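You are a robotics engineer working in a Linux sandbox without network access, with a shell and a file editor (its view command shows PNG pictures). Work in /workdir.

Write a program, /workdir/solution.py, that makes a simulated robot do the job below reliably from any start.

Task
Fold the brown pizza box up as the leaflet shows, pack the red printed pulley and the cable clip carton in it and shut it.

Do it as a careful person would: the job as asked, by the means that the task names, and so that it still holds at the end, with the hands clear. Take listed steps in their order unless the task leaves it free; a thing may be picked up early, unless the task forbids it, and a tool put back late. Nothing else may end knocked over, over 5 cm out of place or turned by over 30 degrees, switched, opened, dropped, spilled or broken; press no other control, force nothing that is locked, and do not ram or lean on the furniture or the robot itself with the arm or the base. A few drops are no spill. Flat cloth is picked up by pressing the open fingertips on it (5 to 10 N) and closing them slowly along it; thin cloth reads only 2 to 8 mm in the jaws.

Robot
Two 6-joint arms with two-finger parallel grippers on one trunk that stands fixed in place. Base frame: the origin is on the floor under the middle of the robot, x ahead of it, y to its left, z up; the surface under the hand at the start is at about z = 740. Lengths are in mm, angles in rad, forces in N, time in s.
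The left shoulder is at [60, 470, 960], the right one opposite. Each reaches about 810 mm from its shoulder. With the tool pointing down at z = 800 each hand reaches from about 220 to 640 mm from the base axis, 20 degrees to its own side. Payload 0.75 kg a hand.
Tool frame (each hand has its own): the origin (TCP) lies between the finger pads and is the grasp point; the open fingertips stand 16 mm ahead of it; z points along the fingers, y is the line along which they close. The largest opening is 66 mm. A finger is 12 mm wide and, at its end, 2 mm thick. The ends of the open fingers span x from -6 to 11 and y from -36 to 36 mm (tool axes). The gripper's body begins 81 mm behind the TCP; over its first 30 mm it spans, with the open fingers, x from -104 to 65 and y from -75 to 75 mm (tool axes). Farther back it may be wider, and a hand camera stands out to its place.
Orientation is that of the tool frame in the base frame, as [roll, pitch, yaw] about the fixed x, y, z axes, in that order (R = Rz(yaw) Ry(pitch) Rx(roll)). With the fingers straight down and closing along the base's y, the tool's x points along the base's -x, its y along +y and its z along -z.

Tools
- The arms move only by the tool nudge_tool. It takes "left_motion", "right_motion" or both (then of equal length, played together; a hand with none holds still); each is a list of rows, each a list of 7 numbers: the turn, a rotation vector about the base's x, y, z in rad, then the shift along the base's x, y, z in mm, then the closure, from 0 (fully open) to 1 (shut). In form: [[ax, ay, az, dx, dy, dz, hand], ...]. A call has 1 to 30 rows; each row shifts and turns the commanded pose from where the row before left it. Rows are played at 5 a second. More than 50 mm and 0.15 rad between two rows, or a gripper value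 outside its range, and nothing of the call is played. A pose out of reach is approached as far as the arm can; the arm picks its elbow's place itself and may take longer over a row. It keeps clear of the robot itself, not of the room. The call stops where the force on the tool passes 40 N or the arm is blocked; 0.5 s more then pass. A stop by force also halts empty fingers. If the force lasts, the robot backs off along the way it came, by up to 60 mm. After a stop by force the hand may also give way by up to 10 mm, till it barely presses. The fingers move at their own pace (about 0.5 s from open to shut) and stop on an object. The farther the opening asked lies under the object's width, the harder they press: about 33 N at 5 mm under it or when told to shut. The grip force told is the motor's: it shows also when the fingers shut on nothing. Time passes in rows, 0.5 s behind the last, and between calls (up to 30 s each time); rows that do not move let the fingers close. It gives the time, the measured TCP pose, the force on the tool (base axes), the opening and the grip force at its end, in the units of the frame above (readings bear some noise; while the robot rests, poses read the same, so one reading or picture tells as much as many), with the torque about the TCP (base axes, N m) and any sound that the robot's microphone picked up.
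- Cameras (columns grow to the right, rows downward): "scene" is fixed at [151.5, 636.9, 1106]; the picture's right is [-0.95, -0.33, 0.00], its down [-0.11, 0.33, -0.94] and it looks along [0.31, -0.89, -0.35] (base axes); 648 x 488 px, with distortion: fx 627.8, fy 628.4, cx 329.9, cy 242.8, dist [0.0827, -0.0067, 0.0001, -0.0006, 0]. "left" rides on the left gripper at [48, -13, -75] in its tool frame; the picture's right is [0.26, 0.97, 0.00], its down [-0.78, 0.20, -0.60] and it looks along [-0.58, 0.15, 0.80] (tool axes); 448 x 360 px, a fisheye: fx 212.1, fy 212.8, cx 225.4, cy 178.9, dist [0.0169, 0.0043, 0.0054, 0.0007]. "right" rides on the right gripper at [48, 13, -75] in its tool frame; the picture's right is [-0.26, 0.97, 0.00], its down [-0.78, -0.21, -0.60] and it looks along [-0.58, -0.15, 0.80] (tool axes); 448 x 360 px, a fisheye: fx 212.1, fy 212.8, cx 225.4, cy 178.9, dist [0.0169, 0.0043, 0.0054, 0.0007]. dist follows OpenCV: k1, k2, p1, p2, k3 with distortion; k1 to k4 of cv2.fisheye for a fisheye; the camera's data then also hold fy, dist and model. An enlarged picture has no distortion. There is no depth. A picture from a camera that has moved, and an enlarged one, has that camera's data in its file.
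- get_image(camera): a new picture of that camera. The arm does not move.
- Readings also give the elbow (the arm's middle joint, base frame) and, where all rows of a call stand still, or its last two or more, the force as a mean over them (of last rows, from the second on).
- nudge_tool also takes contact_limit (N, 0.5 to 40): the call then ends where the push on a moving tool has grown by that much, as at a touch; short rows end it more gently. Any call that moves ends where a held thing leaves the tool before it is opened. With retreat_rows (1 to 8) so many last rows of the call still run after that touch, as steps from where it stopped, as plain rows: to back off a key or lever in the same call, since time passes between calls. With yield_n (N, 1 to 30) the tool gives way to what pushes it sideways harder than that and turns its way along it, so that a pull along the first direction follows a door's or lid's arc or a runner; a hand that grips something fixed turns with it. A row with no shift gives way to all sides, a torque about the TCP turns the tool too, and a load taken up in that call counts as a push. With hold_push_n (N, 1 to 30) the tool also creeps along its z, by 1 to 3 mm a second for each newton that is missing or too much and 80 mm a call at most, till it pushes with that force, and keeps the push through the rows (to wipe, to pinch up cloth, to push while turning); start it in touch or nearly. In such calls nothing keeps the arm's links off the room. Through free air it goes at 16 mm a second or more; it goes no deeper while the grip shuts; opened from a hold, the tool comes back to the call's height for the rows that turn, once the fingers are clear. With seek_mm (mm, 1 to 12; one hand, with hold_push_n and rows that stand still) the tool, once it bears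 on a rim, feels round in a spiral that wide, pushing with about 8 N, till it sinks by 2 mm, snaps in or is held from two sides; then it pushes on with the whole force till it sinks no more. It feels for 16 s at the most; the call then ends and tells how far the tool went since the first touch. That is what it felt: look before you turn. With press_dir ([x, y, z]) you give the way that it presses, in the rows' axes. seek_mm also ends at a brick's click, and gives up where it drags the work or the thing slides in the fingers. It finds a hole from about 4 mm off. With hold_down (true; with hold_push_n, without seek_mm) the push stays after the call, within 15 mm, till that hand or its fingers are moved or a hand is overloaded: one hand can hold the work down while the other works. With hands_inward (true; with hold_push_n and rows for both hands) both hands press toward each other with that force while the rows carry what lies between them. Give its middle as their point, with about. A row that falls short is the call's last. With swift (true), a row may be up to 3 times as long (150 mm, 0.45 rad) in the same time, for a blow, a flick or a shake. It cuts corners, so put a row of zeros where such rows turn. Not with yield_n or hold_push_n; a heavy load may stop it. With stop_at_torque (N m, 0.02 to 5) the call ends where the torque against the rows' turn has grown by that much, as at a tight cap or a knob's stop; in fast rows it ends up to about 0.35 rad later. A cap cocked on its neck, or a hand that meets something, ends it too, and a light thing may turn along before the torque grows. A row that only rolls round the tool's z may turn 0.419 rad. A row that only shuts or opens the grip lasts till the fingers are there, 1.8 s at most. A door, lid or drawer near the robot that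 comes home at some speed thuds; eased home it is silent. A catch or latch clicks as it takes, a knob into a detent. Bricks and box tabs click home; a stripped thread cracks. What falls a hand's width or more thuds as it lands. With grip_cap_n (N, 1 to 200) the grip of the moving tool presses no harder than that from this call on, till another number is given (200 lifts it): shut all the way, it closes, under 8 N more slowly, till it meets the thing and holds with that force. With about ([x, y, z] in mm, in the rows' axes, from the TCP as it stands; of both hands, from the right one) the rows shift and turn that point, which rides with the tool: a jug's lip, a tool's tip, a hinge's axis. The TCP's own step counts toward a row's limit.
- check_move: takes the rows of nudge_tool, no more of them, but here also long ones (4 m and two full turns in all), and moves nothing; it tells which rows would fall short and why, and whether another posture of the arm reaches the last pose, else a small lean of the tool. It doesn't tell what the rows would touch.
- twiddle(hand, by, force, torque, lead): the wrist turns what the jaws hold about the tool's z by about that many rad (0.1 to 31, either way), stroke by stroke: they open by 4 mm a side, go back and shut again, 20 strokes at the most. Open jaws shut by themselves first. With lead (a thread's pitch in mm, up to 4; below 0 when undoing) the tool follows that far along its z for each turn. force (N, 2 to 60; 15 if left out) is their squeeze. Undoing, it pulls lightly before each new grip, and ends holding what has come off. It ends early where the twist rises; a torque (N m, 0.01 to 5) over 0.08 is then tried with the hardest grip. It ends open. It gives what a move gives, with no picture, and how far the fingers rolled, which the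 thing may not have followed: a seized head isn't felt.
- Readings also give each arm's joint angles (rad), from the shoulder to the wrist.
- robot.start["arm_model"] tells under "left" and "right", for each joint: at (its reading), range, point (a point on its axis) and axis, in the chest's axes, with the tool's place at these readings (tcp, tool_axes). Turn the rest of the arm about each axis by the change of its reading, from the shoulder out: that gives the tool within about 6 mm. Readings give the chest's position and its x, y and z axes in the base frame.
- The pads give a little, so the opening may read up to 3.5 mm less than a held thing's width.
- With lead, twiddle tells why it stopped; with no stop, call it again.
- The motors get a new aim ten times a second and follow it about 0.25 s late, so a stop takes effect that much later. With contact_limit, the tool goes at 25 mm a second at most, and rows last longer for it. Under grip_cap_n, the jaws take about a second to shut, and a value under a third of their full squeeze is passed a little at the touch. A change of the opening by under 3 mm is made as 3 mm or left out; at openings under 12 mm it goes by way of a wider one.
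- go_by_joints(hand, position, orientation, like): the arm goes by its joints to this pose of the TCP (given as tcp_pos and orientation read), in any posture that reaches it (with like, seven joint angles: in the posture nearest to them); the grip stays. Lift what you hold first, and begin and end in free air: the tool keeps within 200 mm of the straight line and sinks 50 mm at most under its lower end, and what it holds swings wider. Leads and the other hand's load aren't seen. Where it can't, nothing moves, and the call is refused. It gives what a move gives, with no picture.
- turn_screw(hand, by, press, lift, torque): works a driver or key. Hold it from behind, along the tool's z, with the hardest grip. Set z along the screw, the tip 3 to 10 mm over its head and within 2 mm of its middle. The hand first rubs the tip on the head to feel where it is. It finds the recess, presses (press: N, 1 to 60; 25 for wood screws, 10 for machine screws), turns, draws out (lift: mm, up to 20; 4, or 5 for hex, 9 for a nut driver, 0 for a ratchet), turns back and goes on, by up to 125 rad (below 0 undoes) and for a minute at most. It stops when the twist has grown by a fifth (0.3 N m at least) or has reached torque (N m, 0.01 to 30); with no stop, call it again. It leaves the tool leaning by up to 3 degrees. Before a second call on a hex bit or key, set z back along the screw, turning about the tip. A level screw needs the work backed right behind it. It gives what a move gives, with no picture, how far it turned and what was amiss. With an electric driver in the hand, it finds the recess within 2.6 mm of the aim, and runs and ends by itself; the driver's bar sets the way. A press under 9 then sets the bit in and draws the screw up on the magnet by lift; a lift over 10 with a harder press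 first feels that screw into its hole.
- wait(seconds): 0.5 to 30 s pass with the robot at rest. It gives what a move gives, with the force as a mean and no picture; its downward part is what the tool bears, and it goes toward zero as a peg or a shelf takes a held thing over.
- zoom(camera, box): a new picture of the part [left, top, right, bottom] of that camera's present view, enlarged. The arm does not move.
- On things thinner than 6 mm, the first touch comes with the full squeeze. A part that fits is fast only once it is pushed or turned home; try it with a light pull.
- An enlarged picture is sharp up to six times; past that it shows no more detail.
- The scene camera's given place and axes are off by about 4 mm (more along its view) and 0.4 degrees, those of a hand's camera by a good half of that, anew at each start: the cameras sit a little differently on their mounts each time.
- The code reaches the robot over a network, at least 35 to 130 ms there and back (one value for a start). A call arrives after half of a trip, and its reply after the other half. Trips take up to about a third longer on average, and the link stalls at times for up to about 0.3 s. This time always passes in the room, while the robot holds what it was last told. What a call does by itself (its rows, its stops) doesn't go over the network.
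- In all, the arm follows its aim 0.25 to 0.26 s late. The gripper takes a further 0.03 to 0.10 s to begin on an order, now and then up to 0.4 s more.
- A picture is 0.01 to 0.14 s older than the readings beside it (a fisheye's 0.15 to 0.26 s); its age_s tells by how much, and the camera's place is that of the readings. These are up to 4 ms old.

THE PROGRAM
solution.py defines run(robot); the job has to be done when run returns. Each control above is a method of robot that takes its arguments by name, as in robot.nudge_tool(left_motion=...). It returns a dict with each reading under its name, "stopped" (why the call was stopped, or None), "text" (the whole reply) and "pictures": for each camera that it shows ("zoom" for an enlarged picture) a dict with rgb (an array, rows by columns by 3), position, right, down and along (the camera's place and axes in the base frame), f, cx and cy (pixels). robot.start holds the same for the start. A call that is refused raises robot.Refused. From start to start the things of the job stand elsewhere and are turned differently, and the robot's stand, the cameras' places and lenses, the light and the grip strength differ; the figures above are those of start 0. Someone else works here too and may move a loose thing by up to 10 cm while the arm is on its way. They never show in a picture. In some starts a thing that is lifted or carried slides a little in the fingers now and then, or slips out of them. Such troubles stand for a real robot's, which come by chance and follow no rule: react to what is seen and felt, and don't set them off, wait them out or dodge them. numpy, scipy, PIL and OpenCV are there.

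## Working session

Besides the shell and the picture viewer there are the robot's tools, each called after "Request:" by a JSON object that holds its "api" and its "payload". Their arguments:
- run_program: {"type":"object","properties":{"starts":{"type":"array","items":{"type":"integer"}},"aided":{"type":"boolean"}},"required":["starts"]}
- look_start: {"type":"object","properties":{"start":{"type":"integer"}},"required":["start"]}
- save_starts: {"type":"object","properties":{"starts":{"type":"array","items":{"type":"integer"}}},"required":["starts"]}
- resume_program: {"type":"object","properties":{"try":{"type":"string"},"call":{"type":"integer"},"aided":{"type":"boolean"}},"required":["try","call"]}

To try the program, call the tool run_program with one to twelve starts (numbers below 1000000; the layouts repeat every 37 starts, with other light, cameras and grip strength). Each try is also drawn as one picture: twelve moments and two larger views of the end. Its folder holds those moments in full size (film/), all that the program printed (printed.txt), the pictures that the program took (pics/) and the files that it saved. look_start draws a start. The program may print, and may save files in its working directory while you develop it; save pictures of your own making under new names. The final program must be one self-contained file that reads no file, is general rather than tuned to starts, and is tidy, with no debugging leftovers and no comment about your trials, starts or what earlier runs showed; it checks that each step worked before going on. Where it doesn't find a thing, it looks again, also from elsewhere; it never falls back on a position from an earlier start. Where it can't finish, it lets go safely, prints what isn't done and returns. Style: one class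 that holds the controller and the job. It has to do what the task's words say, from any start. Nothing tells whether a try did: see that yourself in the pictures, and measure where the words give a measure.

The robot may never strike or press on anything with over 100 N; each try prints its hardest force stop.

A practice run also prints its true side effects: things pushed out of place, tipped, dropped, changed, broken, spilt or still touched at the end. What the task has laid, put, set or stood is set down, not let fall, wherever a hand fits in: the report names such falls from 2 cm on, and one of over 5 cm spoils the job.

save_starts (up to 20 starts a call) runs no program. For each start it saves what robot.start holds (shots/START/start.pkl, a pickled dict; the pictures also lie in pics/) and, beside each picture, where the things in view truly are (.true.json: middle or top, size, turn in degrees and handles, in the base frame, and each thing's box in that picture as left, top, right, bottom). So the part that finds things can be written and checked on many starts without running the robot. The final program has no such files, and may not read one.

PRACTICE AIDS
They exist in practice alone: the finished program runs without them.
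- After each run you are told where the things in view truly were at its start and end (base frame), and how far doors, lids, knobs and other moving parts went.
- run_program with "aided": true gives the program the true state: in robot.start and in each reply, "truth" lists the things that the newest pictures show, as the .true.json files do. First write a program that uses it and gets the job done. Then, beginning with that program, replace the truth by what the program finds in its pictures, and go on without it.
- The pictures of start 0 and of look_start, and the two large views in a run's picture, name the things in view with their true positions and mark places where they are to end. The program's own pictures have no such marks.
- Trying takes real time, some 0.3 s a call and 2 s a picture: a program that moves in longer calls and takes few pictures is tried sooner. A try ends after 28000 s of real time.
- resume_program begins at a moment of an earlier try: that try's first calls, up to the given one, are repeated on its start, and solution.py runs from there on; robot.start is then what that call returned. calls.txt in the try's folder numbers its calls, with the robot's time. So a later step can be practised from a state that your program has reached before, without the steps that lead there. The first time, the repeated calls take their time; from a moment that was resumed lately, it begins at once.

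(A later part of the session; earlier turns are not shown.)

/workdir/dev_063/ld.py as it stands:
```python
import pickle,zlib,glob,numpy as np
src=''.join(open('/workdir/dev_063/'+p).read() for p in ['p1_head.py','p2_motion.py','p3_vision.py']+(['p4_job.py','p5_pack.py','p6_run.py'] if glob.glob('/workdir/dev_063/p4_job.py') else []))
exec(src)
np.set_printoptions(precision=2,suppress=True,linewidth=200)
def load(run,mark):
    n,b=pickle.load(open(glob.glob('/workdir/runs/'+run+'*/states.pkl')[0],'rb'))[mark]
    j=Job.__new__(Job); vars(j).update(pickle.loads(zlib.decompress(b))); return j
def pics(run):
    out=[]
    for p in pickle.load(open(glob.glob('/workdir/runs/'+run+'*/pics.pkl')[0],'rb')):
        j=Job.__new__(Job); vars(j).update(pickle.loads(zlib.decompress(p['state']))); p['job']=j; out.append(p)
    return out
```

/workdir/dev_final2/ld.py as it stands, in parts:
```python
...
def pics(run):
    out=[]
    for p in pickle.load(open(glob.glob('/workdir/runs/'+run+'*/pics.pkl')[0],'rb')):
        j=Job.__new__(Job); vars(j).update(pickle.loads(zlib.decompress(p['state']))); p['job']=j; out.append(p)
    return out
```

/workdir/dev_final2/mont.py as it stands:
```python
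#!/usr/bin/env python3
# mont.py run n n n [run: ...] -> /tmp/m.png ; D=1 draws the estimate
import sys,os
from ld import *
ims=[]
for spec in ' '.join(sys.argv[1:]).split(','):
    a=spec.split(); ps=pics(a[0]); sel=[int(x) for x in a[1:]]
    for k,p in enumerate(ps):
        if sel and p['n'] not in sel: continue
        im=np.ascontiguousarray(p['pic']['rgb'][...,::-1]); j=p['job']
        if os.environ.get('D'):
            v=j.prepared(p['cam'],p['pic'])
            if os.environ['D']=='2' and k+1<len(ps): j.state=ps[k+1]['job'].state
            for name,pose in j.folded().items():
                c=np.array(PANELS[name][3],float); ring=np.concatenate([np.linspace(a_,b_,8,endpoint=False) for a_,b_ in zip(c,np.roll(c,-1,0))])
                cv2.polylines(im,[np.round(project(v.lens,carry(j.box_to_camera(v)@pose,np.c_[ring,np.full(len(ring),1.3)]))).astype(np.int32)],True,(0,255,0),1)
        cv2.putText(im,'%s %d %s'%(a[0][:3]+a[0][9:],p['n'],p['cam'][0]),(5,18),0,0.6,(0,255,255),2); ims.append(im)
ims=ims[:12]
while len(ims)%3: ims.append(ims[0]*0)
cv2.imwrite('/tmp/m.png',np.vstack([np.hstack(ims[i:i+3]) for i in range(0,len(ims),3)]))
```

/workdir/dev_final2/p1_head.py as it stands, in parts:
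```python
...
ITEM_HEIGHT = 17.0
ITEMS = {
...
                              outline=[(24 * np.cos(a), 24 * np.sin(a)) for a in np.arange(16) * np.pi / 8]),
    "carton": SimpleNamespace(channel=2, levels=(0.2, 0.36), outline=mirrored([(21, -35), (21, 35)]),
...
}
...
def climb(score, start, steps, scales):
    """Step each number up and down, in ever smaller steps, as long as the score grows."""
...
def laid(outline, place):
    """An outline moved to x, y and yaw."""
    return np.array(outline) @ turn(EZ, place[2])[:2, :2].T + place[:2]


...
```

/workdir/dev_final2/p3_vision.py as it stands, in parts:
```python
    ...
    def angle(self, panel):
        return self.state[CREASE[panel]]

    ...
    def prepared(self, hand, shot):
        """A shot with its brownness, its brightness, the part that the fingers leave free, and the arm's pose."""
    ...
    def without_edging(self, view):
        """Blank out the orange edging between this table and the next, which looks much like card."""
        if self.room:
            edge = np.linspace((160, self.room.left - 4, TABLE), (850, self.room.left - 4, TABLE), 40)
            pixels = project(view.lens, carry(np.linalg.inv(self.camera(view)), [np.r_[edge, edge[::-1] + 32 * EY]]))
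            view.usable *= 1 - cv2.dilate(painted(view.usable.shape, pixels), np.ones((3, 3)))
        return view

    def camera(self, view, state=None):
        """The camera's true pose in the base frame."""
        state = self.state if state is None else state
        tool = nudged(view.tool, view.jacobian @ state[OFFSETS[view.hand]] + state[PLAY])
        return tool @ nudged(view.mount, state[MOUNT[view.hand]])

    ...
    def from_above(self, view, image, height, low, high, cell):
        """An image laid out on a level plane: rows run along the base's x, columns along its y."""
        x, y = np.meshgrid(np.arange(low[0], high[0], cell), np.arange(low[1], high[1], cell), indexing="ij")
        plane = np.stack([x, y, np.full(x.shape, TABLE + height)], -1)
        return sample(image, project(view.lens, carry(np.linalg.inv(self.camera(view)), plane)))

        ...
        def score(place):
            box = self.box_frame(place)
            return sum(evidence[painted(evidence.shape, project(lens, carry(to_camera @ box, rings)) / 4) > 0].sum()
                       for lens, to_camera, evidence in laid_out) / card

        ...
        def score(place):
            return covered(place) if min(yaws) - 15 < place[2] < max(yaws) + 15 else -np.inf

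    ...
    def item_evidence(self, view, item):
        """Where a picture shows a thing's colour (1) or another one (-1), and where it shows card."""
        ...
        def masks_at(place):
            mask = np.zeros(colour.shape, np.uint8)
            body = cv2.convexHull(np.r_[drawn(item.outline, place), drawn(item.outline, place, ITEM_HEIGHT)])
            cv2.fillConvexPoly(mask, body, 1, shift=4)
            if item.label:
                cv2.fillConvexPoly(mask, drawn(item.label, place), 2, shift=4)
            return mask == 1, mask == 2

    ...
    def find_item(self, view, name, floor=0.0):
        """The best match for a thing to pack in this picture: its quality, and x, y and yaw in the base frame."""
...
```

```bash
cd /workdir/dev; cat p3_vision.py
```

```text
    # ------------------------------------------------------------------ seeing

    def start_estimate(self):
        self.state = np.zeros(47)
        hand = [0.006, 0.008, 0.008, 0.025, 0.025, 0.06] + [2.5] * 3 + [0.004] * 3
        self.spread = np.diag(np.array([1, 1, 1] + [0.05] * 14 + hand + hand + [1] * 6, float) ** 2)

    def joint_offsets(self, hand):
        return self.state[OFFSETS[hand]]

    def box_frame(self, state=None):
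        x, y, yaw = (self.state if state is None else state)[:3]
        return frame(turn(EZ, yaw), (x, y, TABLE))

    def angle(self, panel):
        return self.state[CREASE[panel]]

    def loosen(self, indices, sigmas):
        """Admit that these numbers of the estimate may have changed."""
        indices = np.arange(len(self.state))[indices]
        self.spread[indices, indices] += np.square(sigmas)

    def expect(self, angles, sigma):
        """Take creases to stand at about these angles from now on."""
        for panel, angle in angles.items():
            index = CREASE[panel]
            self.spread[index], self.spread[:, index] = 0, 0
            self.state[index], self.spread[index, index] = angle, sigma ** 2

    def folded(self, state=None, **angles):
        """For each panel, the transform from the flat blank to its place in the box frame."""
        state, poses = self.state if state is None else state, {"floor": np.eye(4)}
        for name, index in CREASE.items():
            parent, crease, axis, _ = PANELS[name]
            rotation, point = turn(axis, angles.get(name, state[index])), np.array([*crease, CARD / 2])
            poses[name] = poses[parent] @ frame(rotation, point - rotation @ point)
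        return poses

    def picture(self, hand):
        """A picture of a hand's camera, with what the fits need of it. Pictures lag, so the arms settle first."""
        if not self.settled:
            self.dwell(0.5)
        shot = self.robot.get_image(camera=hand)["pictures"][hand]
        return self.without_edging(self.prepared(hand, shot))

    def prepared(self, hand, shot):
        """A shot with its brownness, its brightness, the part that the fingers leave free, and the arm's pose."""
        rgb = shot["rgb"].astype(np.float32) + 4
        bright = rgb.max(2)
        dark = (cv2.GaussianBlur(bright, (0, 0), 1) < 0.36 * np.percentile(bright, 80)).astype(np.uint8)
        dark = cv2.dilate(cv2.morphologyEx(dark, cv2.MORPH_OPEN, np.ones((5, 5))), np.ones((5, 5)))
        axes = Rotation.from_matrix(np.column_stack([shot["right"], shot["down"], shot["along"]])).as_matrix()
        tool = self.read_pose(hand)
        return SimpleNamespace(
            hand=hand, lens=shot, rgb=rgb, tool=tool, mount=np.linalg.inv(tool) @ frame(axes, shot["position"]),
            jacobian=self.forward(hand, self.read_joints(hand))[1], width=self.opening(hand),
            brown=cv2.GaussianBlur(np.log(rgb[..., 0] / rgb[..., 2]), (0, 0), 0.8),
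            light=cv2.GaussianBlur(np.log(rgb.mean(2)), (0, 0), 0.6), usable=(1 - dark).astype(np.float32))

    def without_edging(self, view):
        """Blank out the orange edging between this table and the next, which looks much like card."""
        if self.room:
            edge = np.linspace((160, self.room.left - 4, TABLE), (850, self.room.left - 4, TABLE), 40)
            pixels = project(view.lens, carry(np.linalg.inv(self.camera(view)), [np.r_[edge, edge[::-1] + 32 * EY]]))
            view.usable *= 1 - cv2.dilate(painted(view.usable.shape, pixels), np.ones((3, 3)))
        return view

    def camera(self, view, state=None):
        """The camera's true pose in the base frame."""
        state = self.state if state is None else state
        tool = nudged(view.tool, view.jacobian @ state[OFFSETS[view.hand]] + state[PLAY])
        return tool @ nudged(view.mount, state[MOUNT[view.hand]])

    def box_to_camera(self, view, state=None):
        return np.linalg.inv(self.camera(view, state)) @ self.box_frame(state)

    def in_camera(self, view, names, points, state):
        """Points of the flat blank, each on its named panel, in the camera's axes."""
        to_camera, placed = self.box_to_camera(view, state), np.empty_like(points)
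        for name, pose in self.folded(state).items():
            placed[names == name] = carry(to_camera @ pose, points[names == name])
        return placed

    def rings(self, state=None, heights=(0, CARD)):
        """The outlines of the panels' faces in the box frame."""
        return np.array([carry(pose, np.c_[RINGS[name], np.full(len(RINGS[name]), height)])
                         for name, pose in self.folded(state).items() for height in heights])

    def box_mask(self, view, state=None):
        """Where the box shows in the picture, by the estimate."""
        pixels = project(view.lens, carry(self.box_to_camera(view, state), self.rings(state)))
        return painted(view.brown.shape, pixels).astype(np.float32)

    def silhouette(self, view, state):
        """Points of the box's outline against its background: panel, point of the blank, pixel, normal."""
        names = np.concatenate([[name] * len(edges) for name, edges in EDGES.items()])
        points, tangents = np.concatenate(list(EDGES.values())).transpose(1, 0, 2)

        def pixels_of(places):
            return project(view.lens, self.in_camera(view, names, places, state))

        pixels = pixels_of(points)
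        normals = (pixels_of(points + tangents) - pixels)[:, ::-1] * (1, -1)
        long_enough = np.linalg.norm(normals, axis=1) > 0.15
        normals /= np.linalg.norm(normals, axis=1)[:, None] + 1e-9
        mask = self.box_mask(view, state)
        normals *= np.where(sample(mask, (pixels + 5 * normals)[None])[0]
                            > sample(mask, (pixels - 5 * normals)[None])[0], -1, 1)[:, None]
        outer_face = np.sign(((pixels_of(points + EZ) - pixels) * normals).sum(1))
        points = points + np.outer(outer_face, EZ) * CARD / 2
        pixels = pixels_of(points)
        across = pixels[:, None] + normals[:, None] * np.array([-3, 2, 4])[:, None]
        inside, beside, beyond = sample(mask, across).T
        visible = sample(view.usable, across).min(1) > 0.99
        keep = (inside > 0.5) & (beside < 0.1) & (beyond < 0.1) & long_enough & visible
        return names[keep], points[keep], pixels[keep], normals[keep]

    def fit(self, view, reaches, measure):
        """Refine the estimate on edges that measure(state, reach) finds; returns the share that fits."""
        self.spread[PLAY], self.spread[:, PLAY], self.state[PLAY] = 0, 0, 0
        self.loosen(PLAY, [0.5] * 3 + [0.003] * 3)
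        prior, state, knowledge = self.state, self.state.copy(), np.linalg.inv(self.spread)
        steps = np.r_[[0.05] * 17, [1e-4] * 6 + [0.05] * 3 + [1e-4] * 3 + [1e-4] * 6 + [0.05] * 3 + [1e-4] * 3,
                      [0.05] * 3 + [1e-4] * 3]
        active = np.r_[:17, OFFSETS[view.hand], MOUNT[view.hand], PLAY]
        for reach in reaches:
            residuals, expected = measure(state, reach)
            misfit = residuals(state)
            if len(misfit) < 12:
                return 0.0
            slopes = np.zeros((len(misfit), len(state)))
            for index in active:
                slopes[:, index] = (residuals(state + np.eye(len(state))[index] * steps[index]) - misfit) / steps[index]
            change = np.zeros(len(state))
            for _ in range(5):
                weights = 1 / (1 + ((misfit + slopes @ change) / (reach / 5)) ** 2) / max(1.0, reach / 4) ** 2
                normal = knowledge + slopes.T @ (slopes * weights[:, None])
                change = -np.linalg.solve(normal, slopes.T @ (weights * misfit) + knowledge @ (state - prior))
            state = state + change
        share = np.sum(np.abs(residuals(state)) < 1.2) / expected
        if share > GOOD_FIT:
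            self.state, self.spread = state, np.linalg.inv(normal)
        return share

    def fit_box(self, view, reach=12):
        """Fit the box's outline to the picture's edges, seeking them up to this many pixels away."""
        def measure(state, reach):
            names, points, pixels, normals = self.silhouette(view, state)
            if not len(names):
                return lambda _: np.zeros(0), 1
            offsets, clear = strongest_step(view.brown, view.usable, pixels, normals, reach, 0.09, 1.0)
            edges = pixels + normals * offsets[:, None]
            return (lambda trial: ((project(view.lens, self.in_camera(view, names, points, trial)) - edges)
                                   * normals).sum(1)[clear]), len(names)

        self.loosen(OFFSETS[view.hand], [0.001, 0.0015, 0.0015, 0.004, 0.004, 0.006])
        return self.fit(view, [r for r in (28, 20, 12, 8, 5, 3) if r <= reach], measure)

    def gauge(self, view, panel, angles):
        """Of these angles, the one at which a panel's free edges lie on the picture's edges, and how well they do."""
        _, crease, axis, _ = PANELS[panel]
        edges = EDGES[panel][np.abs((EDGES[panel][:, 0, :2] - crease) @ np.cross(EZ, axis)[:2]) > 8]
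        to_camera, scores = self.box_to_camera(view), []
        for angle in angles:
            pose = to_camera @ self.folded(**{panel: angle})[panel]
            pixels, ahead = project(view.lens, carry(pose, [edges[:, 0], edges[:, 0] + edges[:, 1]]))
            normals = (ahead - pixels)[:, ::-1] * (1, -1)
            lengths = np.linalg.norm(normals, axis=1)
            line = pixels[:, None] + (normals / (lengths[:, None] + 1e-9))[:, None] * np.arange(-4, 4.1)[:, None]
            light, brown = sample(view.light, line), sample(view.brown, line)
            step = np.maximum(np.abs(light[:, 3:] - light[:, :-3]) / 0.25, np.abs(brown[:, 3:] - brown[:, :-3]) / 0.2)
            clear = np.clip(step * (1 - (np.arange(6) - 2.5) ** 2 / 25), 0, 1).max(1)
            scores.append(np.sum((clear - 0.45) * np.minimum(lengths, 1.5) * (sample(view.usable, line).min(1) > 0.99)))
        scores = np.array(scores) / len(edges)
        best = scores.argmax()
        weights = (np.abs(angles - angles[best]) < 10) * np.clip(scores - 0.8 * scores[best], 0, None)
        weights[best] += 1e-9
        return np.average(angles, weights=weights), scores[best]

    def fit_fingers(self, view):
        """Find the camera's place on its mount from the outline of the open fingers."""
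        back, lines = np.arange(2, 34, 2.0), []
        for sign in (-1, 1):
            half, middle = view.width / 2, (4, sign * (view.width / 2 + 4), -4)
            for x, y, z in ((9 + 0.21 * back, half + 1.2 + 0.46 * back, 16 - back),
                            (-1 - 0.385 * back, half + 0.083 * back, 16 - back),
                            (np.arange(1.0, 8), np.full(7, half), np.full(7, 16))):
                line = np.c_[x, sign * y, z]
                lines.append(np.stack([line, line + (line[1] - line[0]), np.tile(middle, (len(line), 1))]))
        lines = np.concatenate(lines, 1)

        def pixels_of(points, state):
            return project(view.lens, carry(np.linalg.inv(nudged(view.mount, state[MOUNT[view.hand]])), points))

        def measure(state, reach):
            pixels, ahead, inside = pixels_of(lines, state)
            normals = (ahead - pixels)[:, ::-1] * (1, -1)
            normals *= (np.sign(((pixels - inside) * normals).sum(1)) / np.linalg.norm(normals, axis=1))[:, None]
            level = cv2.GaussianBlur(view.rgb.mean(2), (0, 0), 0.6) / np.percentile(view.rgb.mean(2), 80)
            offsets, clear = strongest_step(-level, np.ones_like(level), pixels, normals, reach, 0.15)
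            edges = pixels + normals * offsets[:, None]
            return (lambda trial: ((pixels_of(lines[0], trial) - edges) * normals).sum(1)[clear]), len(pixels)

        return self.fit(view, (12, 8, 5, 3), measure)

    def from_above(self, view, image, height, low, high, cell):
        """An image laid out on a level plane: rows run along the base's x, columns along its y."""
        x, y = np.meshgrid(np.arange(low[0], high[0], cell), np.arange(low[1], high[1], cell), indexing="ij")
        plane = np.stack([x, y, np.full(x.shape, TABLE + height)], -1)
        return sample(image, project(view.lens, carry(np.linalg.inv(self.camera(view)), plane)))

    def table_tint(self, view):
        """How brown the bare table looks in a picture."""
        brown, seen = (self.from_above(view, image, 0, (260, -250), (640, 250), 5)
                       for image in (view.brown, view.usable))
        return np.percentile(brown[seen > 0.99], 15) if (seen > 0.99).any() else np.median(view.brown)

    def coverage(self, views):
        """A function that tells how well the box, folded as estimated, covers what looks like card from a place."""
        rings, laid_out = self.rings(heights=(0,))[:, ::2], []
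        for view in views:
            tint = view.brown - self.table_tint(view)
            evidence = np.clip((tint - 0.2) / 0.1, -1, 1) * view.usable * np.where(tint > 1, -1, 1)
            laid_out.append((view.lens, np.linalg.inv(self.camera(view)), np.ascontiguousarray(evidence[::4, ::4])))
        card = sum(evidence.clip(0).sum() for _, _, evidence in laid_out) + 1

        def score(place):
            box = self.box_frame(place)
            return sum(evidence[painted(evidence.shape, project(lens, carry(to_camera @ box, rings)) / 4) > 0].sum()
                       for lens, to_camera, evidence in laid_out) / card

        return score

    def find_box(self, views, yaws):
        """Search the table for the box at about these yaws, and let the estimate start from the best place."""
        covered = self.coverage(views)

        def score(place):
            return covered(place) if min(yaws) - 15 < place[2] < max(yaws) + 15 else -np.inf

        grid = sorted(product(range(260, 541, 40), range(-200, 281, 40), yaws), key=score)
        self.state[:3] = max((climb(score, place, np.ones(3), (16, 8, 4, 2)) for place in grid[-6:]), key=score)
        self.loosen(slice(0, 3), [40, 40, 10])

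    def measure_room(self, views):
        """Where the table's orange edging runs near the robot and to the left, and the caddy stands to the right."""
        low, high, orange, teal = np.array([150, -600]), np.array([620, 560]), 0, 0
        for view in views:
            red, green, blue = np.log(view.rgb).transpose(2, 0, 1)
            edging = (view.brown - self.table_tint(view) > 0.6) & (red - green < 0.6)
            caddy = (green - red > 0.5) & (green - blue > -0.3)
            orange = np.maximum(orange, self.from_above(view, edging * view.usable, 0, low, high, 2))
            teal = np.maximum(teal, self.from_above(view, caddy * view.usable, 0, low, high, 2))
        x, y = np.arange(low[0], high[0], 2), np.arange(low[1], high[1], 2)
        near = x[((orange[:, abs(y) < 350] > 0.5).sum(1) > 12) & (x < 320)]
        left = y[((orange[x > 320] > 0.5).sum(0) > 12) & (y > 100)]
        right = y[((teal > 0.5).sum(0) > 12) & (y < -150)]
        return SimpleNamespace(near=near.max(initial=200), left=left.min(initial=450), right=right.max(initial=-500))

    def look(self, hand, reach=12):
        """Take a picture and bring the estimate up to date with it."""
        view = self.picture(hand)
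        self.loosen(slice(0, 3), [2, 2, 0.7])
        if self.fit_box(view, reach) <= GOOD_FIT:
            raise Trouble("the box does not look as expected")
        return view

    def judge(self, views, guesses, yaws=()):
        """Adopt the guess of crease angles that fits the pictures best and return its index. With yaws, search anew."""
        before, outcomes = (self.state, self.spread), []
        for guess in guesses:
            self.state, self.spread = before[0].copy(), before[1].copy()
            self.expect(guess, 8)
            self.loosen(slice(0, 3), [3, 3, 1.5])
            if len(yaws):
                self.find_box(views, yaws)
            shares = [self.fit_box(view, 28 if len(yaws) else 20) for view in views]
            strayed = max((abs(self.angle(panel) - angle) for panel, angle in guess.items()), default=0)
            merit = np.mean(shares) + 2 * self.coverage(views)(self.state[:3]) - (strayed / 50) ** 2
            outcomes.append((max(shares) > GOOD_FIT, merit, self.state, self.spread))
        best = max(range(len(outcomes)), key=lambda index: outcomes[index][:2])
        if not outcomes[best][0]:
            self.state, self.spread = before
            raise Trouble("the box does not look as expected")
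        self.state, self.spread = outcomes[best][2:]
        return best

    def read_crease(self, view, panel, low, high):
        """A crease's angle, measured anew if the picture shows the panel's edges clearly."""
        angle, clarity = self.gauge(view, panel, np.arange(low, high, 2.0))
        if clarity > 0.22:
            self.expect({panel: angle}, 3)
        return self.angle(panel)

    def item_evidence(self, view, item):
        """Where a picture shows a thing's colour (1) or another one (-1), and where it shows card."""
        balanced = view.rgb / np.median(view.rgb[view.rgb[..., 2] >= np.percentile(view.rgb[..., 2], 85)], 0)
        tint = np.log(balanced[..., item.channel] / np.delete(balanced, item.channel, 2).max(2))
        glare = np.interp(balanced[..., item.channel], [0.85, 1.0], [1.0, 2.0])
        colour = np.clip((cv2.GaussianBlur(tint * glare, (0, 0), 0.7) - item.levels[0]) / np.ptp(item.levels), 0, 1)
        colour = colour * (balanced.max(2) > 0.2)
        card = (np.log(balanced[..., 0] / balanced[..., 2]) > 0.22) * view.usable
        return (colour - (1 - colour) * view.usable).astype(np.float32), card

    def match_item(self, view, item, top, middle, images):
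        """Fit a thing with its top at this height to the evidence near a place: the fit's quality and place."""
        corner, eye = middle - 90, self.camera(view)[:3, 3]
        colour, card, light = (self.from_above(view, image, top, corner, corner + 179.5, 1) for image in images)
        colour = cv2.morphologyEx(colour, cv2.MORPH_CLOSE, np.ones((5, 5)))
        lettering = np.clip(cv2.morphologyEx(light, cv2.MORPH_BLACKHAT, np.ones((7, 7))), 0, 0.2) * (colour < -0.9)
        label = 2 * lettering - 0.3 * card

        def drawn(outline, place, depth=0.0):
            points = laid(outline, place)
            points = points + (eye[:2] - points) * depth / (eye[2] - TABLE - top + depth)
            return np.round((points - corner)[:, ::-1] * 16).astype(np.int32)

        def masks_at(place):
            mask = np.zeros(colour.shape, np.uint8)
            body = cv2.convexHull(np.r_[drawn(item.outline, place), drawn(item.outline, place, ITEM_HEIGHT)])
            cv2.fillConvexPoly(mask, body, 1, shift=4)
            if item.label:
                cv2.fillConvexPoly(mask, drawn(item.label, place), 2, shift=4)
            return mask == 1, mask == 2

        def score(place):
            coloured, white = masks_at(place)
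            return colour[coloured].sum() + label[white].sum()

        starts, steps = [np.r_[middle, 0]], np.array([1, 1, 1.5 if item.label else 0])
        if item.label:
            starts = [np.r_[middle - turn(EZ, yaw)[:2, 0] * 7, yaw] for yaw in range(0, 360, 30)]
        place = max((climb(score, start, steps, (8, 4)) for start in starts), key=score)
        place = climb(score, place, steps, (2, 1, 0.5))
        mask = masks_at(place)[0]
        around = (cv2.dilate(mask.astype(np.uint8), np.ones((25, 25))) > 0) & ~mask
        return np.clip(colour[mask], 0, 1).sum() / (mask.sum() + ((colour[around] + 1) / 2).sum()), place

    def find_item(self, view, name, floor=0.0):
        """The best match for a thing to pack in this picture: its quality, and x, y and yaw in the base frame."""
        item, top, low = ITEMS[name], floor + ITEM_HEIGHT, np.array([200, -420])
        colour, card = self.item_evidence(view, item)
        spots = self.from_above(view, colour, top, low, (780, self.room.left), 2) > 0.2
        _, _, stats, middles = cv2.connectedComponentsWithStats(spots.astype(np.uint8))
        matches = [self.match_item(view, item, top, middle, (colour, card, view.light))
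                   for area, middle in zip(stats[1:, cv2.CC_STAT_AREA] * 4, middles[1:, ::-1] * 2 + low)
                   if 300 < area < 7000]
        return max([(0.0, None), *matches], key=lambda match: match[0])
```

```bash
cd /workdir; dev/mont.py "079_start103 460 463 488 651"; grep -n "ITEMS\b" -A8 dev/p1_head.py | head -40; grep -n "def climb" -A16 dev/p1_head.py; cat dev/reg.py | head -60
```

```text
72:ITEMS = {
73-    "pulley": SimpleNamespace(channel=0, levels=(0.5, 0.8), label=None, width=48, radius=24, slot=14,
74-                              outline=[(24 * np.cos(a), 24 * np.sin(a)) for a in np.arange(16) * np.pi / 8]),
75-    "carton": SimpleNamespace(channel=2, levels=(0.2, 0.36), outline=mirrored([(21, -35), (21, 35)]),
76-                              label=[(-21, -35), (7, -35), (7, 35), (-21, 35)], width=42, radius=41, slot=-46),
77-}
78-
79-# The estimate: the box's x, y and yaw, each crease's angle, and for each hand the offsets of its joints
80-# and of its camera on the mount. The last six numbers take up the play of the arm in a single picture.
172:def climb(score, start, steps, scales):
173-    """Step each number up and down, in ever smaller steps, as long as the score grows."""
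174-    best, value = np.array(start, float), score(start)
175-    for scale in scales:
176-        for _ in range(8):
177-            before = value
178-            for step in np.diag(steps)[np.flatnonzero(steps)] * scale:
179-                for trial in (best + step, best - step):
180-                    gained = score(trial)
181-                    if gained > value:
182-                        best, value = trial, gained
183-                        break
184-            if value == before:
185-                break
186-    return best
187-
188-
from ld import *
import copy,hashlib
H=hashlib.md5()
def note(*a): H.update(repr([np.round(np.array(x,float),3).tolist() for x in a if x is not None]).encode())
for run in ('076_start74','076_start79'):
    ps=pics(run)
    for k,p in enumerate(ps):
        j=copy.deepcopy(p['job']); v=j.without_edging(j.prepared(p['cam'],p['pic']))
        if k==0: j.judge([v],[{}],range(-180,180,20)); note(j.state,list(vars(j.measure_room([v])).values())); note(j.fit_fingers(v))
        elif j.state[2]<-45 and j.locked: note(*j.find_item(v,'carton'),*j.find_item(v,'pulley'))
        elif k%2: note(j.fit_box(v,20),j.state,j.gauge(v,'near back ear',np.arange(-16,120,2.)),j.gauge(v,'flap',np.arange(20,90,2.)))
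    print(run,H.hexdigest()[:8])
```

View /tmp/m.png

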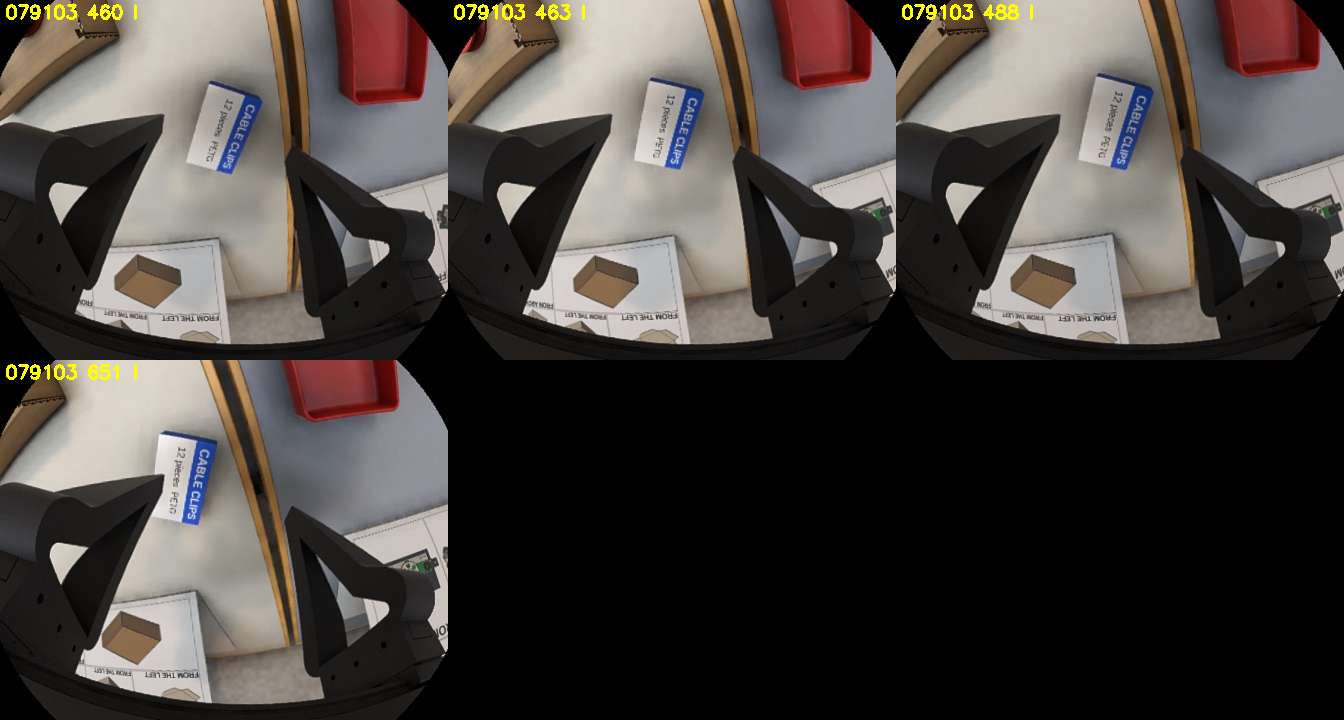

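```bash
cd /workdir/dev; cat ld.py; cat > t32.py <<'E'
from ld import *
import copy,cv2
ps=pics('079_start103')
print([ (k,p.get('call'),p['cam']) for k,p in enumerate(ps)][-80:] , ps[0].keys())
E
python3 t32.py | cut -c1-1500
```

```text
import pickle,zlib,glob,numpy as np
src=''.join(open('/workdir/dev/'+p).read() for p in ['p1_head.py','p2_motion.py','p3_vision.py']+(['p4_job.py','p5_pack.py','p6_run.py'] if glob.glob('/workdir/dev/p4_job.py') else []))
exec(src)
np.set_printoptions(precision=2,suppress=True,linewidth=200)
def load(run,mark):
    n,b=pickle.load(open(glob.glob('/workdir/runs/'+run+'*/states.pkl')[0],'rb'))[mark]
    j=Job.__new__(Job); vars(j).update(pickle.loads(zlib.decompress(b))); return j
def pics(run):
    out=[]
    for p in pickle.load(open(glob.glob('/workdir/runs/'+run+'*/pics.pkl')[0],'rb')):
        j=Job.__new__(Job); vars(j).update(pickle.loads(zlib.decompress(p['state']))); p['job']=j; out.append(p)
    return out
[(54, None, 'right'), (55, None, 'right'), (56, None, 'left'), (57, None, 'right'), (58, None, 'left'), (59, None, 'left'), (60, None, 'left'), (61, None, 'right'), (62, None, 'left'), (63, None, 'left'), (64, None, 'left'), (65, None, 'left'), (66, None, 'left'), (67, None, 'right'), (68, None, 'left'), (69, None, 'left'), (70, None, 'left'), (71, None, 'left'), (72, None, 'right'), (73, None, 'left'), (74, None, 'right'), (75, None, 'left'), (76, None, 'left'), (77, None, 'right'), (78, None, 'left'), (79, None, 'left'), (80, None, 'left'), (81, None, 'right'), (82, None, 'left'), (83, None, 'left'), (84, None, 'right'), (85, None, 'left'), (86, None, 'left'), (87, None, 'right'), (88, None, 'left'), (89, None, 'left'), (90, None, 'right'), (91, None, 'left'), (92, None, 'left'), (93, None, 'right'), (94, None, 'left'), (95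, None, 'right'), (96, None, 'left'), (97, None, 'left'), (98, None, 'right'), (99, None, 'left'), (100, None, 'left'), (101, None, 'right'), (102, None, 'left'), (103, None, 'left'), (104, None, 'right'), (105, None, 'left'), (106, None, 'left'), (107, None, 'right'), (108, None, 'left'), (109, None, 'left'), (110, None, 'right'), (111, None, 'left'), (112, None, 'left'), (113, None, 'right'), (114, None, 'left'), (115, None, 'right'), (116, None, 'left'), (117, None, 'left'), (118, None, 'right'), (119, None, 'left'), (120, None, 'left'), (121, None, 'right'), (122, None, 'left'), (123, None, 'left'), (124, None, 'right'), (125, None, 'left'), (126, Non
```

```bash
cd /workdir/dev; cat > t32.py <<'E'
from ld import *
import copy,cv2
ps=pics('079_start103')
print(ps[0].keys())
out=[]
for k,p in enumerate(ps):
    if k in range(60,80) and p['cam']=='left':
        j=p['job']; v=j.without_edging(j.prepared(p['cam'],p['pic']))
        q,pl=j.find_item(v,'carton')
        print(k,p.get('n'),q,pl)
        if pl is not None and pl[2]>200 and len(out)<2:
            item=ITEMS['carton']; colour,card=j.item_evidence(v,item); top=ITEM_HEIGHT
            corner=np.array([535,160])-90
            c,cd,l=(j.from_above(v,im,top,corner,corner+179.5,1) for im in (colour,card,v.light))
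            c = cv2.morphologyEx(c, cv2.MORPH_CLOSE, np.ones((5, 5)))
            let=np.clip(cv2.morphologyEx(l, cv2.MORPH_BLACKHAT, np.ones((7, 7))), 0, 0.2) * (c < -0.9)
            rgb=np.stack([j.from_above(v,v.rgb[...,i].copy(),top,corner,corner+179.5,1) for i in range(3)],-1)
            g=lambda a:np.repeat(np.clip(a*255,0,255)[...,None],3,2)
            out.append(np.hstack([rgb[...,::-1],g((c+1)/2),g(cd),g(let*5)]))
cv2.imwrite('/tmp/m.png',cv2.resize(np.vstack(out).astype(np.uint8),None,fx=2,fy=2))
E
python3 t32.py | cut -c1-1500
```

```text
dict_keys(['n', 'cam', 'pic', 'truth', 'state', 'job'])
60 418 0.702429456615738 [569.58 161.55  63.  ]
62 424 0.34380554409265107 [556.94 169.7   60.75]
63 431 0.6098518688112784 [567.31 161.55  62.25]
64 434 0.6191178340404272 [567.45 161.5   61.5 ]
65 443 0.528166856141935 [568.65 160.5   60.75]
66 447 0.69787418184861 [569.66 161.65  63.  ]
68 453 0.7039740690175086 [566.54 162.33  61.5 ]
69 460 0.8272745814714445 [523.17 149.61  57.  ]
70 463 0.5814004743467863 [539.18 174.95 237.75]
71 478 0.6418350824754517 [536.14 158.04  58.5 ]
73 482 0.7371169904318913 [535.68 157.45  57.  ]
75 488 0.5373230925830277 [549.21 182.96 235.5 ]
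76 491 0.7371947779591262 [536.07 157.36  57.  ]
78 497 0.5739416284940428 [528.27 160.97  54.  ]
79 500 0.5402696762559521 [550.   182.38 235.5 ]
```

View /tmp/m.png

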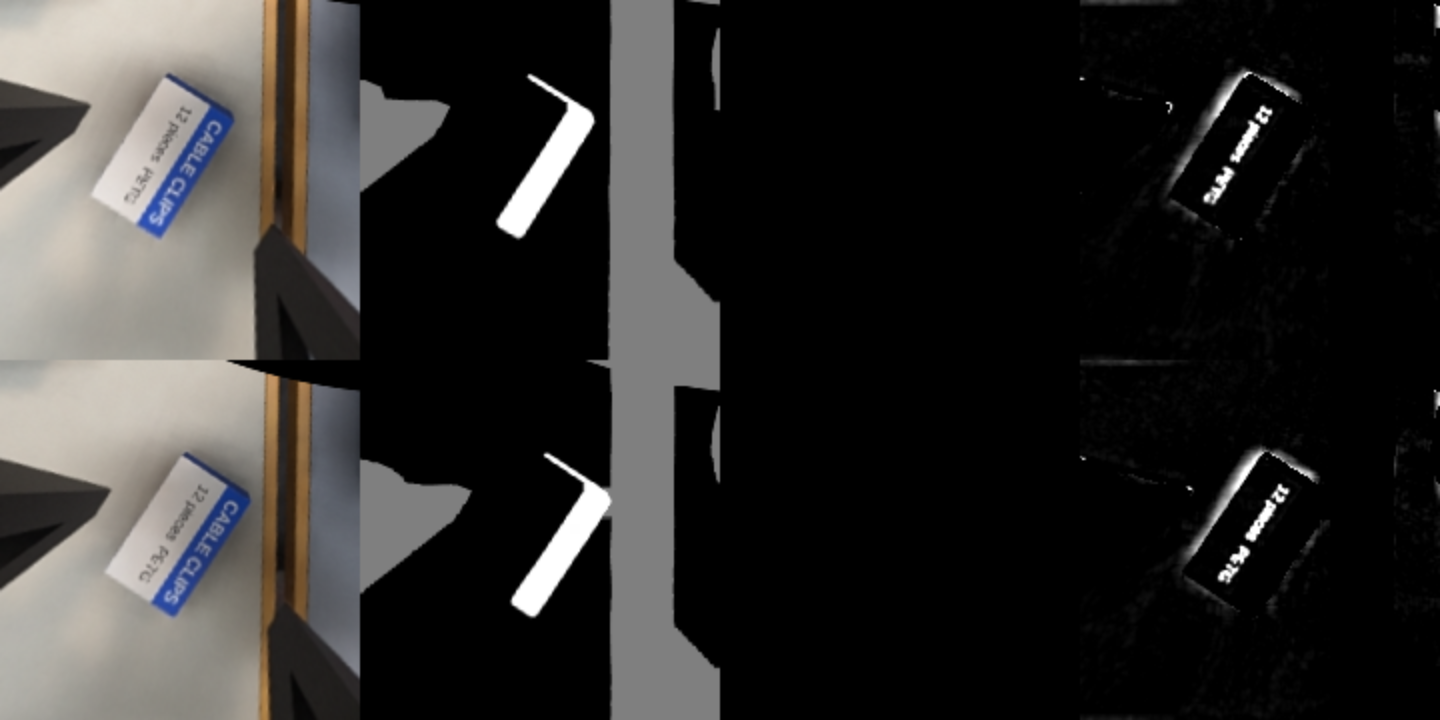

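```bash
cd /workdir/dev; cat > t32.py <<'E'
from ld import *
import ld,copy,cv2
ps=pics('079_start103')
oc=ld.climb
def cl(score,start,steps,scales):
    r=oc(score,start,steps,scales); print('  ',np.array(start),round(score(start)),'->',r,round(score(r)))
    ld.SC=score
    return r
ld.climb=cl
for k in (70,75):
    p=ps[k]; j=p['job']; v=j.without_edging(j.prepared(p['cam'],p['pic']))
    q,pl=j.find_item(v,'carton'); print(k,q,pl,j.camera(v)[:3,3])
    for st in ([523,150,57],[534,158,57]): 
        r=oc(ld.SC,np.array(st,float),np.array([1,1,1.5]),(2,1,.5)); print(r,ld.SC(r))
E
python3 t32.py | cut -c1-200
```

```text
   [520.68 162.89   0.  ] -551 -> [528.68 170.89  12.  ] -277
   [521.61 159.39  30.  ] -110 -> [501.61 167.39  48.  ] 419
   [524.18 156.83  60.  ] 120 -> [520.18 152.83  54.  ] 867
   [527.68 155.89  90.  ] -138 -> [515.68 155.89  54.  ] 766
   [531.18 156.83 120.  ] -605 -> [519.18 168.83 138.  ] -216
   [533.74 159.39 150.  ] -633 -> [525.74 183.39 150.  ] -115
   [534.68 162.89 180.  ] -547 -> [514.68 194.89 228.  ] 230
   [533.74 166.39 210.  ] -339 -> [537.74 174.39 240.  ] 872
   [531.18 168.95 240.  ] -220 -> [535.18 176.95 240.  ] 845
   [527.68 169.89 270.  ] -293 -> [535.68 177.89 240.  ] 860
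   [524.18 168.95 300.  ] -581 -> [536.18 176.95 240.  ] 876
   [521.61 166.39 330.  ] -572 -> [521.61 174.39 330.  ] -432
   [536.18 176.95 240.  ] 876 -> [539.18 174.95 237.75] 993
70 0.5814004743467863 [539.18 174.95 237.75] [460.52 176.68 911.95]
[523.5  149.5   57.75] 1156.7848
[523.5  149.5   57.75] 1156.7848
   [530.64 170.46   0.  ] -413 -> [538.64 178.46  12.  ] -144
   [531.58 166.96  30.  ] 70 -> [511.58 174.96  48.  ] 632
   [534.14 164.39  60.  ] 257 -> [522.14 164.39  54.  ] 840
   [537.64 163.46  90.  ] -166 -> [525.64 163.46  54.  ] 894
   [541.14 164.39 120.  ] -536 -> [525.14 176.39 126.  ] -31
   [543.71 166.96 150.  ] -478 -> [535.71 186.96 138.  ] 66
   [544.64 170.46 180.  ] -387 -> [536.64 194.46 228.  ] 595
   [543.71 173.96 210.  ] -253 -> [551.71 181.96 234.  ] 925
   [541.14 176.52 240.  ] -203 -> [549.14 184.52 234.  ] 914
   [537.64 177.46 270.  ] -308 -> [545.64 185.46 234.  ] 880
   [534.14 176.52 300.  ] -533 -> [542.14 176.52 300.  ] -521
   [531.58 173.96 330.  ] -500 -> [535.58 197.96 342.  ] -118
   [551.71 181.96 234.  ] 925 -> [549.21 182.96 235.5 ] 996
75 0.5373230925830277 [549.21 182.96 235.5 ] [472.62 182.93 905.2 ]
[532.5 158.   57. ] 1164.0599
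[532.5 158.   57. ] 1164.0599
```

```bash
cd /workdir/dev; python3 - <<'E'
s=open('p3_vision.py').read()
old='''        place = max((climb(score, start, steps, (8, 4)) for start in starts), key=score)
        place = climb(score, place, steps, (2, 1, 0.5))
'''
new='''        place = max((climb(score, start, steps, (8, 4, 2, 1, 0.5)) for start in starts), key=score)
'''
assert old in s
open('p3_vision.py','w').write(s.replace(old,new))
E
ls -d ../runs/07[4-9]*; nproc; python3 - <<'E'
from ld import *
ps=pics('079_start103'); print(ps[70]['truth'])
E
```

```text
../runs/074_start42
../runs/075_start45
../runs/075_start46
../runs/075_start47
../runs/075_start48
../runs/075_start49
../runs/075_start50
../runs/075_start51
../runs/075_start52
../runs/075_start53
../runs/075_start54
../runs/075_start55
../runs/075_start56
../runs/076_start46
../runs/076_start51
../runs/076_start74
../runs/076_start75
../runs/076_start76
../runs/076_start77
../runs/076_start78
../runs/076_start79
../runs/076_start80
../runs/076_start81
../runs/076_start82
../runs/076_start89
../runs/077_start20
../runs/077_start21
../runs/077_start22
../runs/077_start23
../runs/077_start24
../runs/077_start25
../runs/077_start26
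../runs/077_start27
../runs/077_start28
../runs/077_start29
../runs/077_start30
../runs/077_start31
../runs/078_start31
../runs/079_start103
../runs/079_start118
../runs/079_start29
../runs/079_start58
../runs/079_start60
../runs/079_start66
../runs/079_start92
../runs/079_start93
2
[{'name': 'brown pizza box', 'centre': [345.0, 4.0, 741.0], 'size': [163.0, 173.0, 3.0], 'yaw': 94.0, 'tilt': 0, 'foot_top_z': [740.0, 743.0]}, {'name': 'red printed pulley', 'centre': [360.0, 9.0, 751.0], 'size': [48.0, 48.0, 17.0], 'yaw': -149.0, 'tilt': 0, 'foot_top_z': [743.0, 760.0]}, {'name': 'brown pizza box inside', 'top': [343.0, 3.0, 743.0], 'size': [136.0, 136.0], 'yaw': 94.0}, {'name': 'cable clip carton', 'centre': [525.0, 150.0, 748.0], 'size': [70.0, 42.0, 17.0], 'yaw': -31.0, 'tilt': 0, 'foot_top_z': [740.0, 757.0]}, {'name': 'brown pizza box right front ear', 'centre': [425.0, 61.0, 767.0], 'handles': [[426.0, 39.0, 763.0]], 'moves': 'turns', 'axis': [0.0, -0.02, -1.0], 'pivot': [422.0, 91.0, 767.0], 'now': 89.6, 'shut_open': [90.0, 0.0]}, {'name': 'red scrap tray', 'centre': [455.0, 295.0, 754.0], 'size': [80.0, 120.0, 28.0], 'yaw': -90.0, 'tilt': 0, 'foot_top_z': [740.0, 768.0]}, {'name': 'brown pizza box wall top', 'centre': [428.0, 9.0, 791.0], 'moves': 'turns', 'axis': [0.06, -1.0, 0.0], 'pivot': [431.0, 9.0, 790.0], 'now': 82.6, 'shut_open': [90.0, 0.0]}, {'name': 'brown pizza box front wall', 'centre': [431.0, 9.0, 766.0], 'moves': 'turns', 'axis': [0.06, -1.0, 0.0], 'pivot': [431.0, 9.0, 741.0], 'now': 89.5, 'shut_open': [90.0, 0.0]}, {'name': 'brown pizza box inner wall', 'centre': [424.0, 8.0, 767.0], 'handles': [[424.0, 8.0, 751.0]], 'moves': 'turns', 'axis': [0.06, -1.0, 0.0], 'pivot': [425.0, 9.0, 791.0], 'now': 96.5, 'shut_open': [90.0, 0.0]}, {'name': 'brown pizza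 box right side', 'centre': [339.0, 85.0, 766.0], 'moves': 'turns', 'axis': [1.0, 0.06, 0.0], 'pivot': [339.0, 85.0, 741.0], 'now': 88.8, 'shut_open': [90.0, 0.0]}, {'name': 'brown pizza box left front ear', 'centre': [431.0, -44.0, 767.0], 'handles': [[430.0, -21.0, 757.0]], 'moves': 'turns', 'axis': [0.0, -0.02, 1.0], 'pivot': [433.0, -73.0, 767.0], 'now': 89.6, 'shut_open': [90.0, 0.0]}, {'name': 'brown pizza box left side', 'centre': [350.0, -78.0, 766.0], 'moves': 'turns', 'axis': [-1.0, -0.06, 0.0], 'pivot': [350.0, -78.0, 741.0], 'now': 88.8, 'shut_open': [90.0, 0.0]}, {'name': 'leaflet', 'centre': [762.0, -98.0, 873.0], 'size': [420.0, 193.0, 265.0], 'yaw': -90.0, 'tilt': 0, 'foot_top_z': [740.0, 1005.0]}, {'name': 'brown pizza box right back ear', 'centre': [256.0, 53.0, 767.0], 'handles': [[256.0, 32.0, 763.0]], 'moves': 'turns', 'axis': [0.0, 0.02, 1.0], 'pivot': [256.0, 80.0, 767.0], 'now': 85.7, 'shut_open': [90.0, 0.0]}, {'name': 'black thumb nut', 'centre': [440.0, 438.0, 804.0], 'size': [27.0, 27.0, 15.0], 'yaw': -90.0, 'tilt': 0, 'foot_top_z': [796.0, 811.0]}, {'name': 'brown pizza box left back ear', 'centre': [269.0, -56.0, 767.0], 'handles': [[271.0, -35.0, 757.0]], 'moves': 'turns', 'axis': [0.0, 0.02, -1.0], 'pivot': [267.0, -84.0, 767.0], 'now': 98.5, 'shut_open': [90.0, 0.0]}]
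```

```bash
cd /workdir/dev; cat > t33.py <<'E'
from ld import *
import ld,sys,time,glob,os
runs=[os.path.basename(r) for r in sorted(glob.glob('../runs/07[569]_*'))][int(sys.argv[1])::2]
res=[]
t=time.time()
for run in runs:
    try: ps=pics(run)
    except Exception as e: print(run,e); continue
    last=None
    for k,p in enumerate(ps):
        j=p['job']
        tr=[x for x in p['truth'] if x['name']=='cable clip carton']
        if not tr or not j.room: continue
        if not (j.locked and j.state[2]<-45) and not (run.startswith('079') and k<25 and j.angle('far wall')<10): continue
        c=np.array(tr[0]['centre'],float)
        v=j.without_edging(j.prepared(p['cam'],p['pic']))
        eye=j.camera(v)[:3,3]
        d=np.linalg.norm(eye-c)
        if d>330: continue
        q,pl=j.find_item(v,'carton',3.0*(c[2]>750))
        if pl is None: continue
        e=np.linalg.norm(pl[:2]-c[:2]); ey=(pl[2]-90-tr[0]['yaw']+180)%360-180
        res.append((q,e,ey,d))
        if q>0.4 and (e>12 or abs(ey)>10): print(run,k,p['n'],'q %.2f e %.1f yaw %.0f d %.0f'%(q,e,ey,d),c,flush=True)
r=np.array(res); print(len(r),time.time()-t); g=r[r[:,0]>0.55]; print(len(g),np.percentile(g[:,1],[50,90,99,100]))
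E
(python3 t33.py 0 > /tmp/a0.txt 2>&1 &  python3 t33.py 1 > /tmp/a1.txt 2>&1; wait); cat /tmp/a0.txt /tmp/a1.txt | cut -c1-160
```

```text
075_start49 50 385 q 0.49 e 31.4 yaw 179 d 261 [291.  -1. 751.]
076_start46 44 392 q 0.84 e 15.6 yaw -2 d 310 [ 612. -105.  748.]
076_start46 50 427 q 0.85 e 15.7 yaw -2 d 306 [ 612. -105.  748.]
079_start103 14 59 q 0.90 e 12.2 yaw -2 d 252 [512. 145. 748.]
079_start103 75 488 q 0.54 e 29.2 yaw 179 d 171 [534. 158. 748.]
079_start103 78 497 q 0.55 e 29.1 yaw 178 d 175 [534. 158. 748.]
079_start103 79 500 q 0.54 e 29.2 yaw 178 d 179 [534. 158. 748.]
079_start103 82 509 q 0.54 e 29.1 yaw 178 d 174 [534. 158. 748.]
079_start103 85 518 q 0.55 e 29.0 yaw 178 d 174 [534. 158. 748.]
079_start103 88 527 q 0.55 e 28.8 yaw 180 d 176 [534. 158. 748.]
079_start103 91 536 q 0.55 e 29.0 yaw 178 d 177 [534. 158. 748.]
079_start103 96 556 q 0.54 e 30.2 yaw 179 d 174 [534. 158. 748.]
079_start103 99 565 q 0.55 e 30.0 yaw 178 d 175 [534. 158. 748.]
079_start103 102 574 q 0.54 e 30.2 yaw 179 d 176 [534. 158. 748.]
079_start103 105 583 q 0.54 e 30.3 yaw 179 d 176 [534. 158. 748.]
079_start103 108 592 q 0.54 e 30.0 yaw 178 d 174 [534. 158. 748.]
079_start103 111 601 q 0.55 e 30.2 yaw 178 d 175 [534. 158. 748.]
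079_start103 116 621 q 0.54 e 30.8 yaw 178 d 173 [534. 158. 748.]
079_start103 119 630 q 0.54 e 30.6 yaw 178 d 173 [534. 158. 748.]
079_start103 122 639 q 0.54 e 31.1 yaw 178 d 176 [534. 158. 748.]
079_start103 125 648 q 0.55 e 30.6 yaw 178 d 174 [534. 158. 748.]
079_start60 3 10 q 0.70 e 14.2 yaw 0 d 290 [532. -70. 748.]
079_start60 8 32 q 0.76 e 17.0 yaw -1 d 264 [532. -70. 748.]
079_start92 53 392 q 0.43 e 35.8 yaw -179 d 263 [300.   5. 751.]
201 31.279160499572754
158 [ 3.78  9.97 22.18 30.56]
076_start79 45 356 q 0.44 e 17.8 yaw -2 d 328 [ 542. -112.  748.]
079_start118 57 407 q 0.65 e 13.1 yaw -8 d 243 [305.   0. 760.]
079_start58 57 399 q 0.47 e 35.0 yaw 179 d 262 [294.  -1. 751.]
079_start66 7 28 q 0.40 e 13.9 yaw -2 d 273 [448.  89. 748.]
148 24.953539609909058
116 [ 4.76  8.95 10.98 13.09]
```

```bash
cd /workdir/dev; grep -n "def laid" -A5 p1_head.py; python3 - <<'E'
s=open('p3_vision.py').read()
old=s[s.index("        def score(place):\n            coloured, white"):s.index("        mask = masks_at(place)[0]")]
new='''        def place_of(guess):
            return np.r_[laid(guess[:2], (*middle, guess[2])), guess[2]]

        def score(guess):
            coloured, white = masks_at(place_of(guess))
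            return colour[coloured].sum() + label[white].sum()

        starts = [(-10, 0, yaw) for yaw in range(0, 360, 30)] if item.label else [(0, 0, 0)]
        steps = np.array([1, 1, 1.5 if item.label else 0])
        place = place_of(max((climb(score, start, steps, (8, 4, 2, 1, 0.5)) for start in starts), key=score))
'''
open('p3_vision.py','w').write(s.replace(old,new))
E
(python3 t33.py 0 > /tmp/a0.txt 2>&1 &  python3 t33.py 1 > /tmp/a1.txt 2>&1; wait); cat /tmp/a0.txt /tmp/a1.txt | cut -c1-160
```

```text
207:def laid(outline, place):
208-    """An outline moved to x, y and yaw."""
209-    return np.array(outline) @ turn(EZ, place[2])[:2, :2].T + place[:2]
210-
211-
212-def gaps(points, obstacles):
075_start49 50 385 q 0.47 e 31.0 yaw -180 d 261 [291.  -1. 751.]
075_start55 48 374 q 0.42 e 38.9 yaw 180 d 261 [299.   1. 751.]
076_start46 44 392 q 0.84 e 15.7 yaw -2 d 310 [ 612. -105.  748.]
076_start46 50 427 q 0.85 e 15.3 yaw -2 d 306 [ 612. -105.  748.]
079_start103 14 59 q 0.89 e 12.4 yaw -3 d 252 [512. 145. 748.]
079_start60 3 10 q 0.70 e 14.4 yaw -0 d 290 [532. -70. 748.]
079_start60 8 32 q 0.76 e 17.8 yaw -1 d 264 [532. -70. 748.]
079_start92 53 392 q 0.42 e 36.6 yaw 180 d 263 [300.   5. 751.]
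201 29.191611528396606
172 [ 3.12  9.96 15.44 17.81]
076_start79 45 356 q 0.44 e 18.2 yaw -1 d 328 [ 542. -112.  748.]
079_start118 57 407 q 0.65 e 14.0 yaw -8 d 243 [305.   0. 760.]
079_start58 57 399 q 0.47 e 35.6 yaw 179 d 262 [294.  -1. 751.]
148 23.327791929244995
115 [ 4.59  8.73 10.47 13.99]
```

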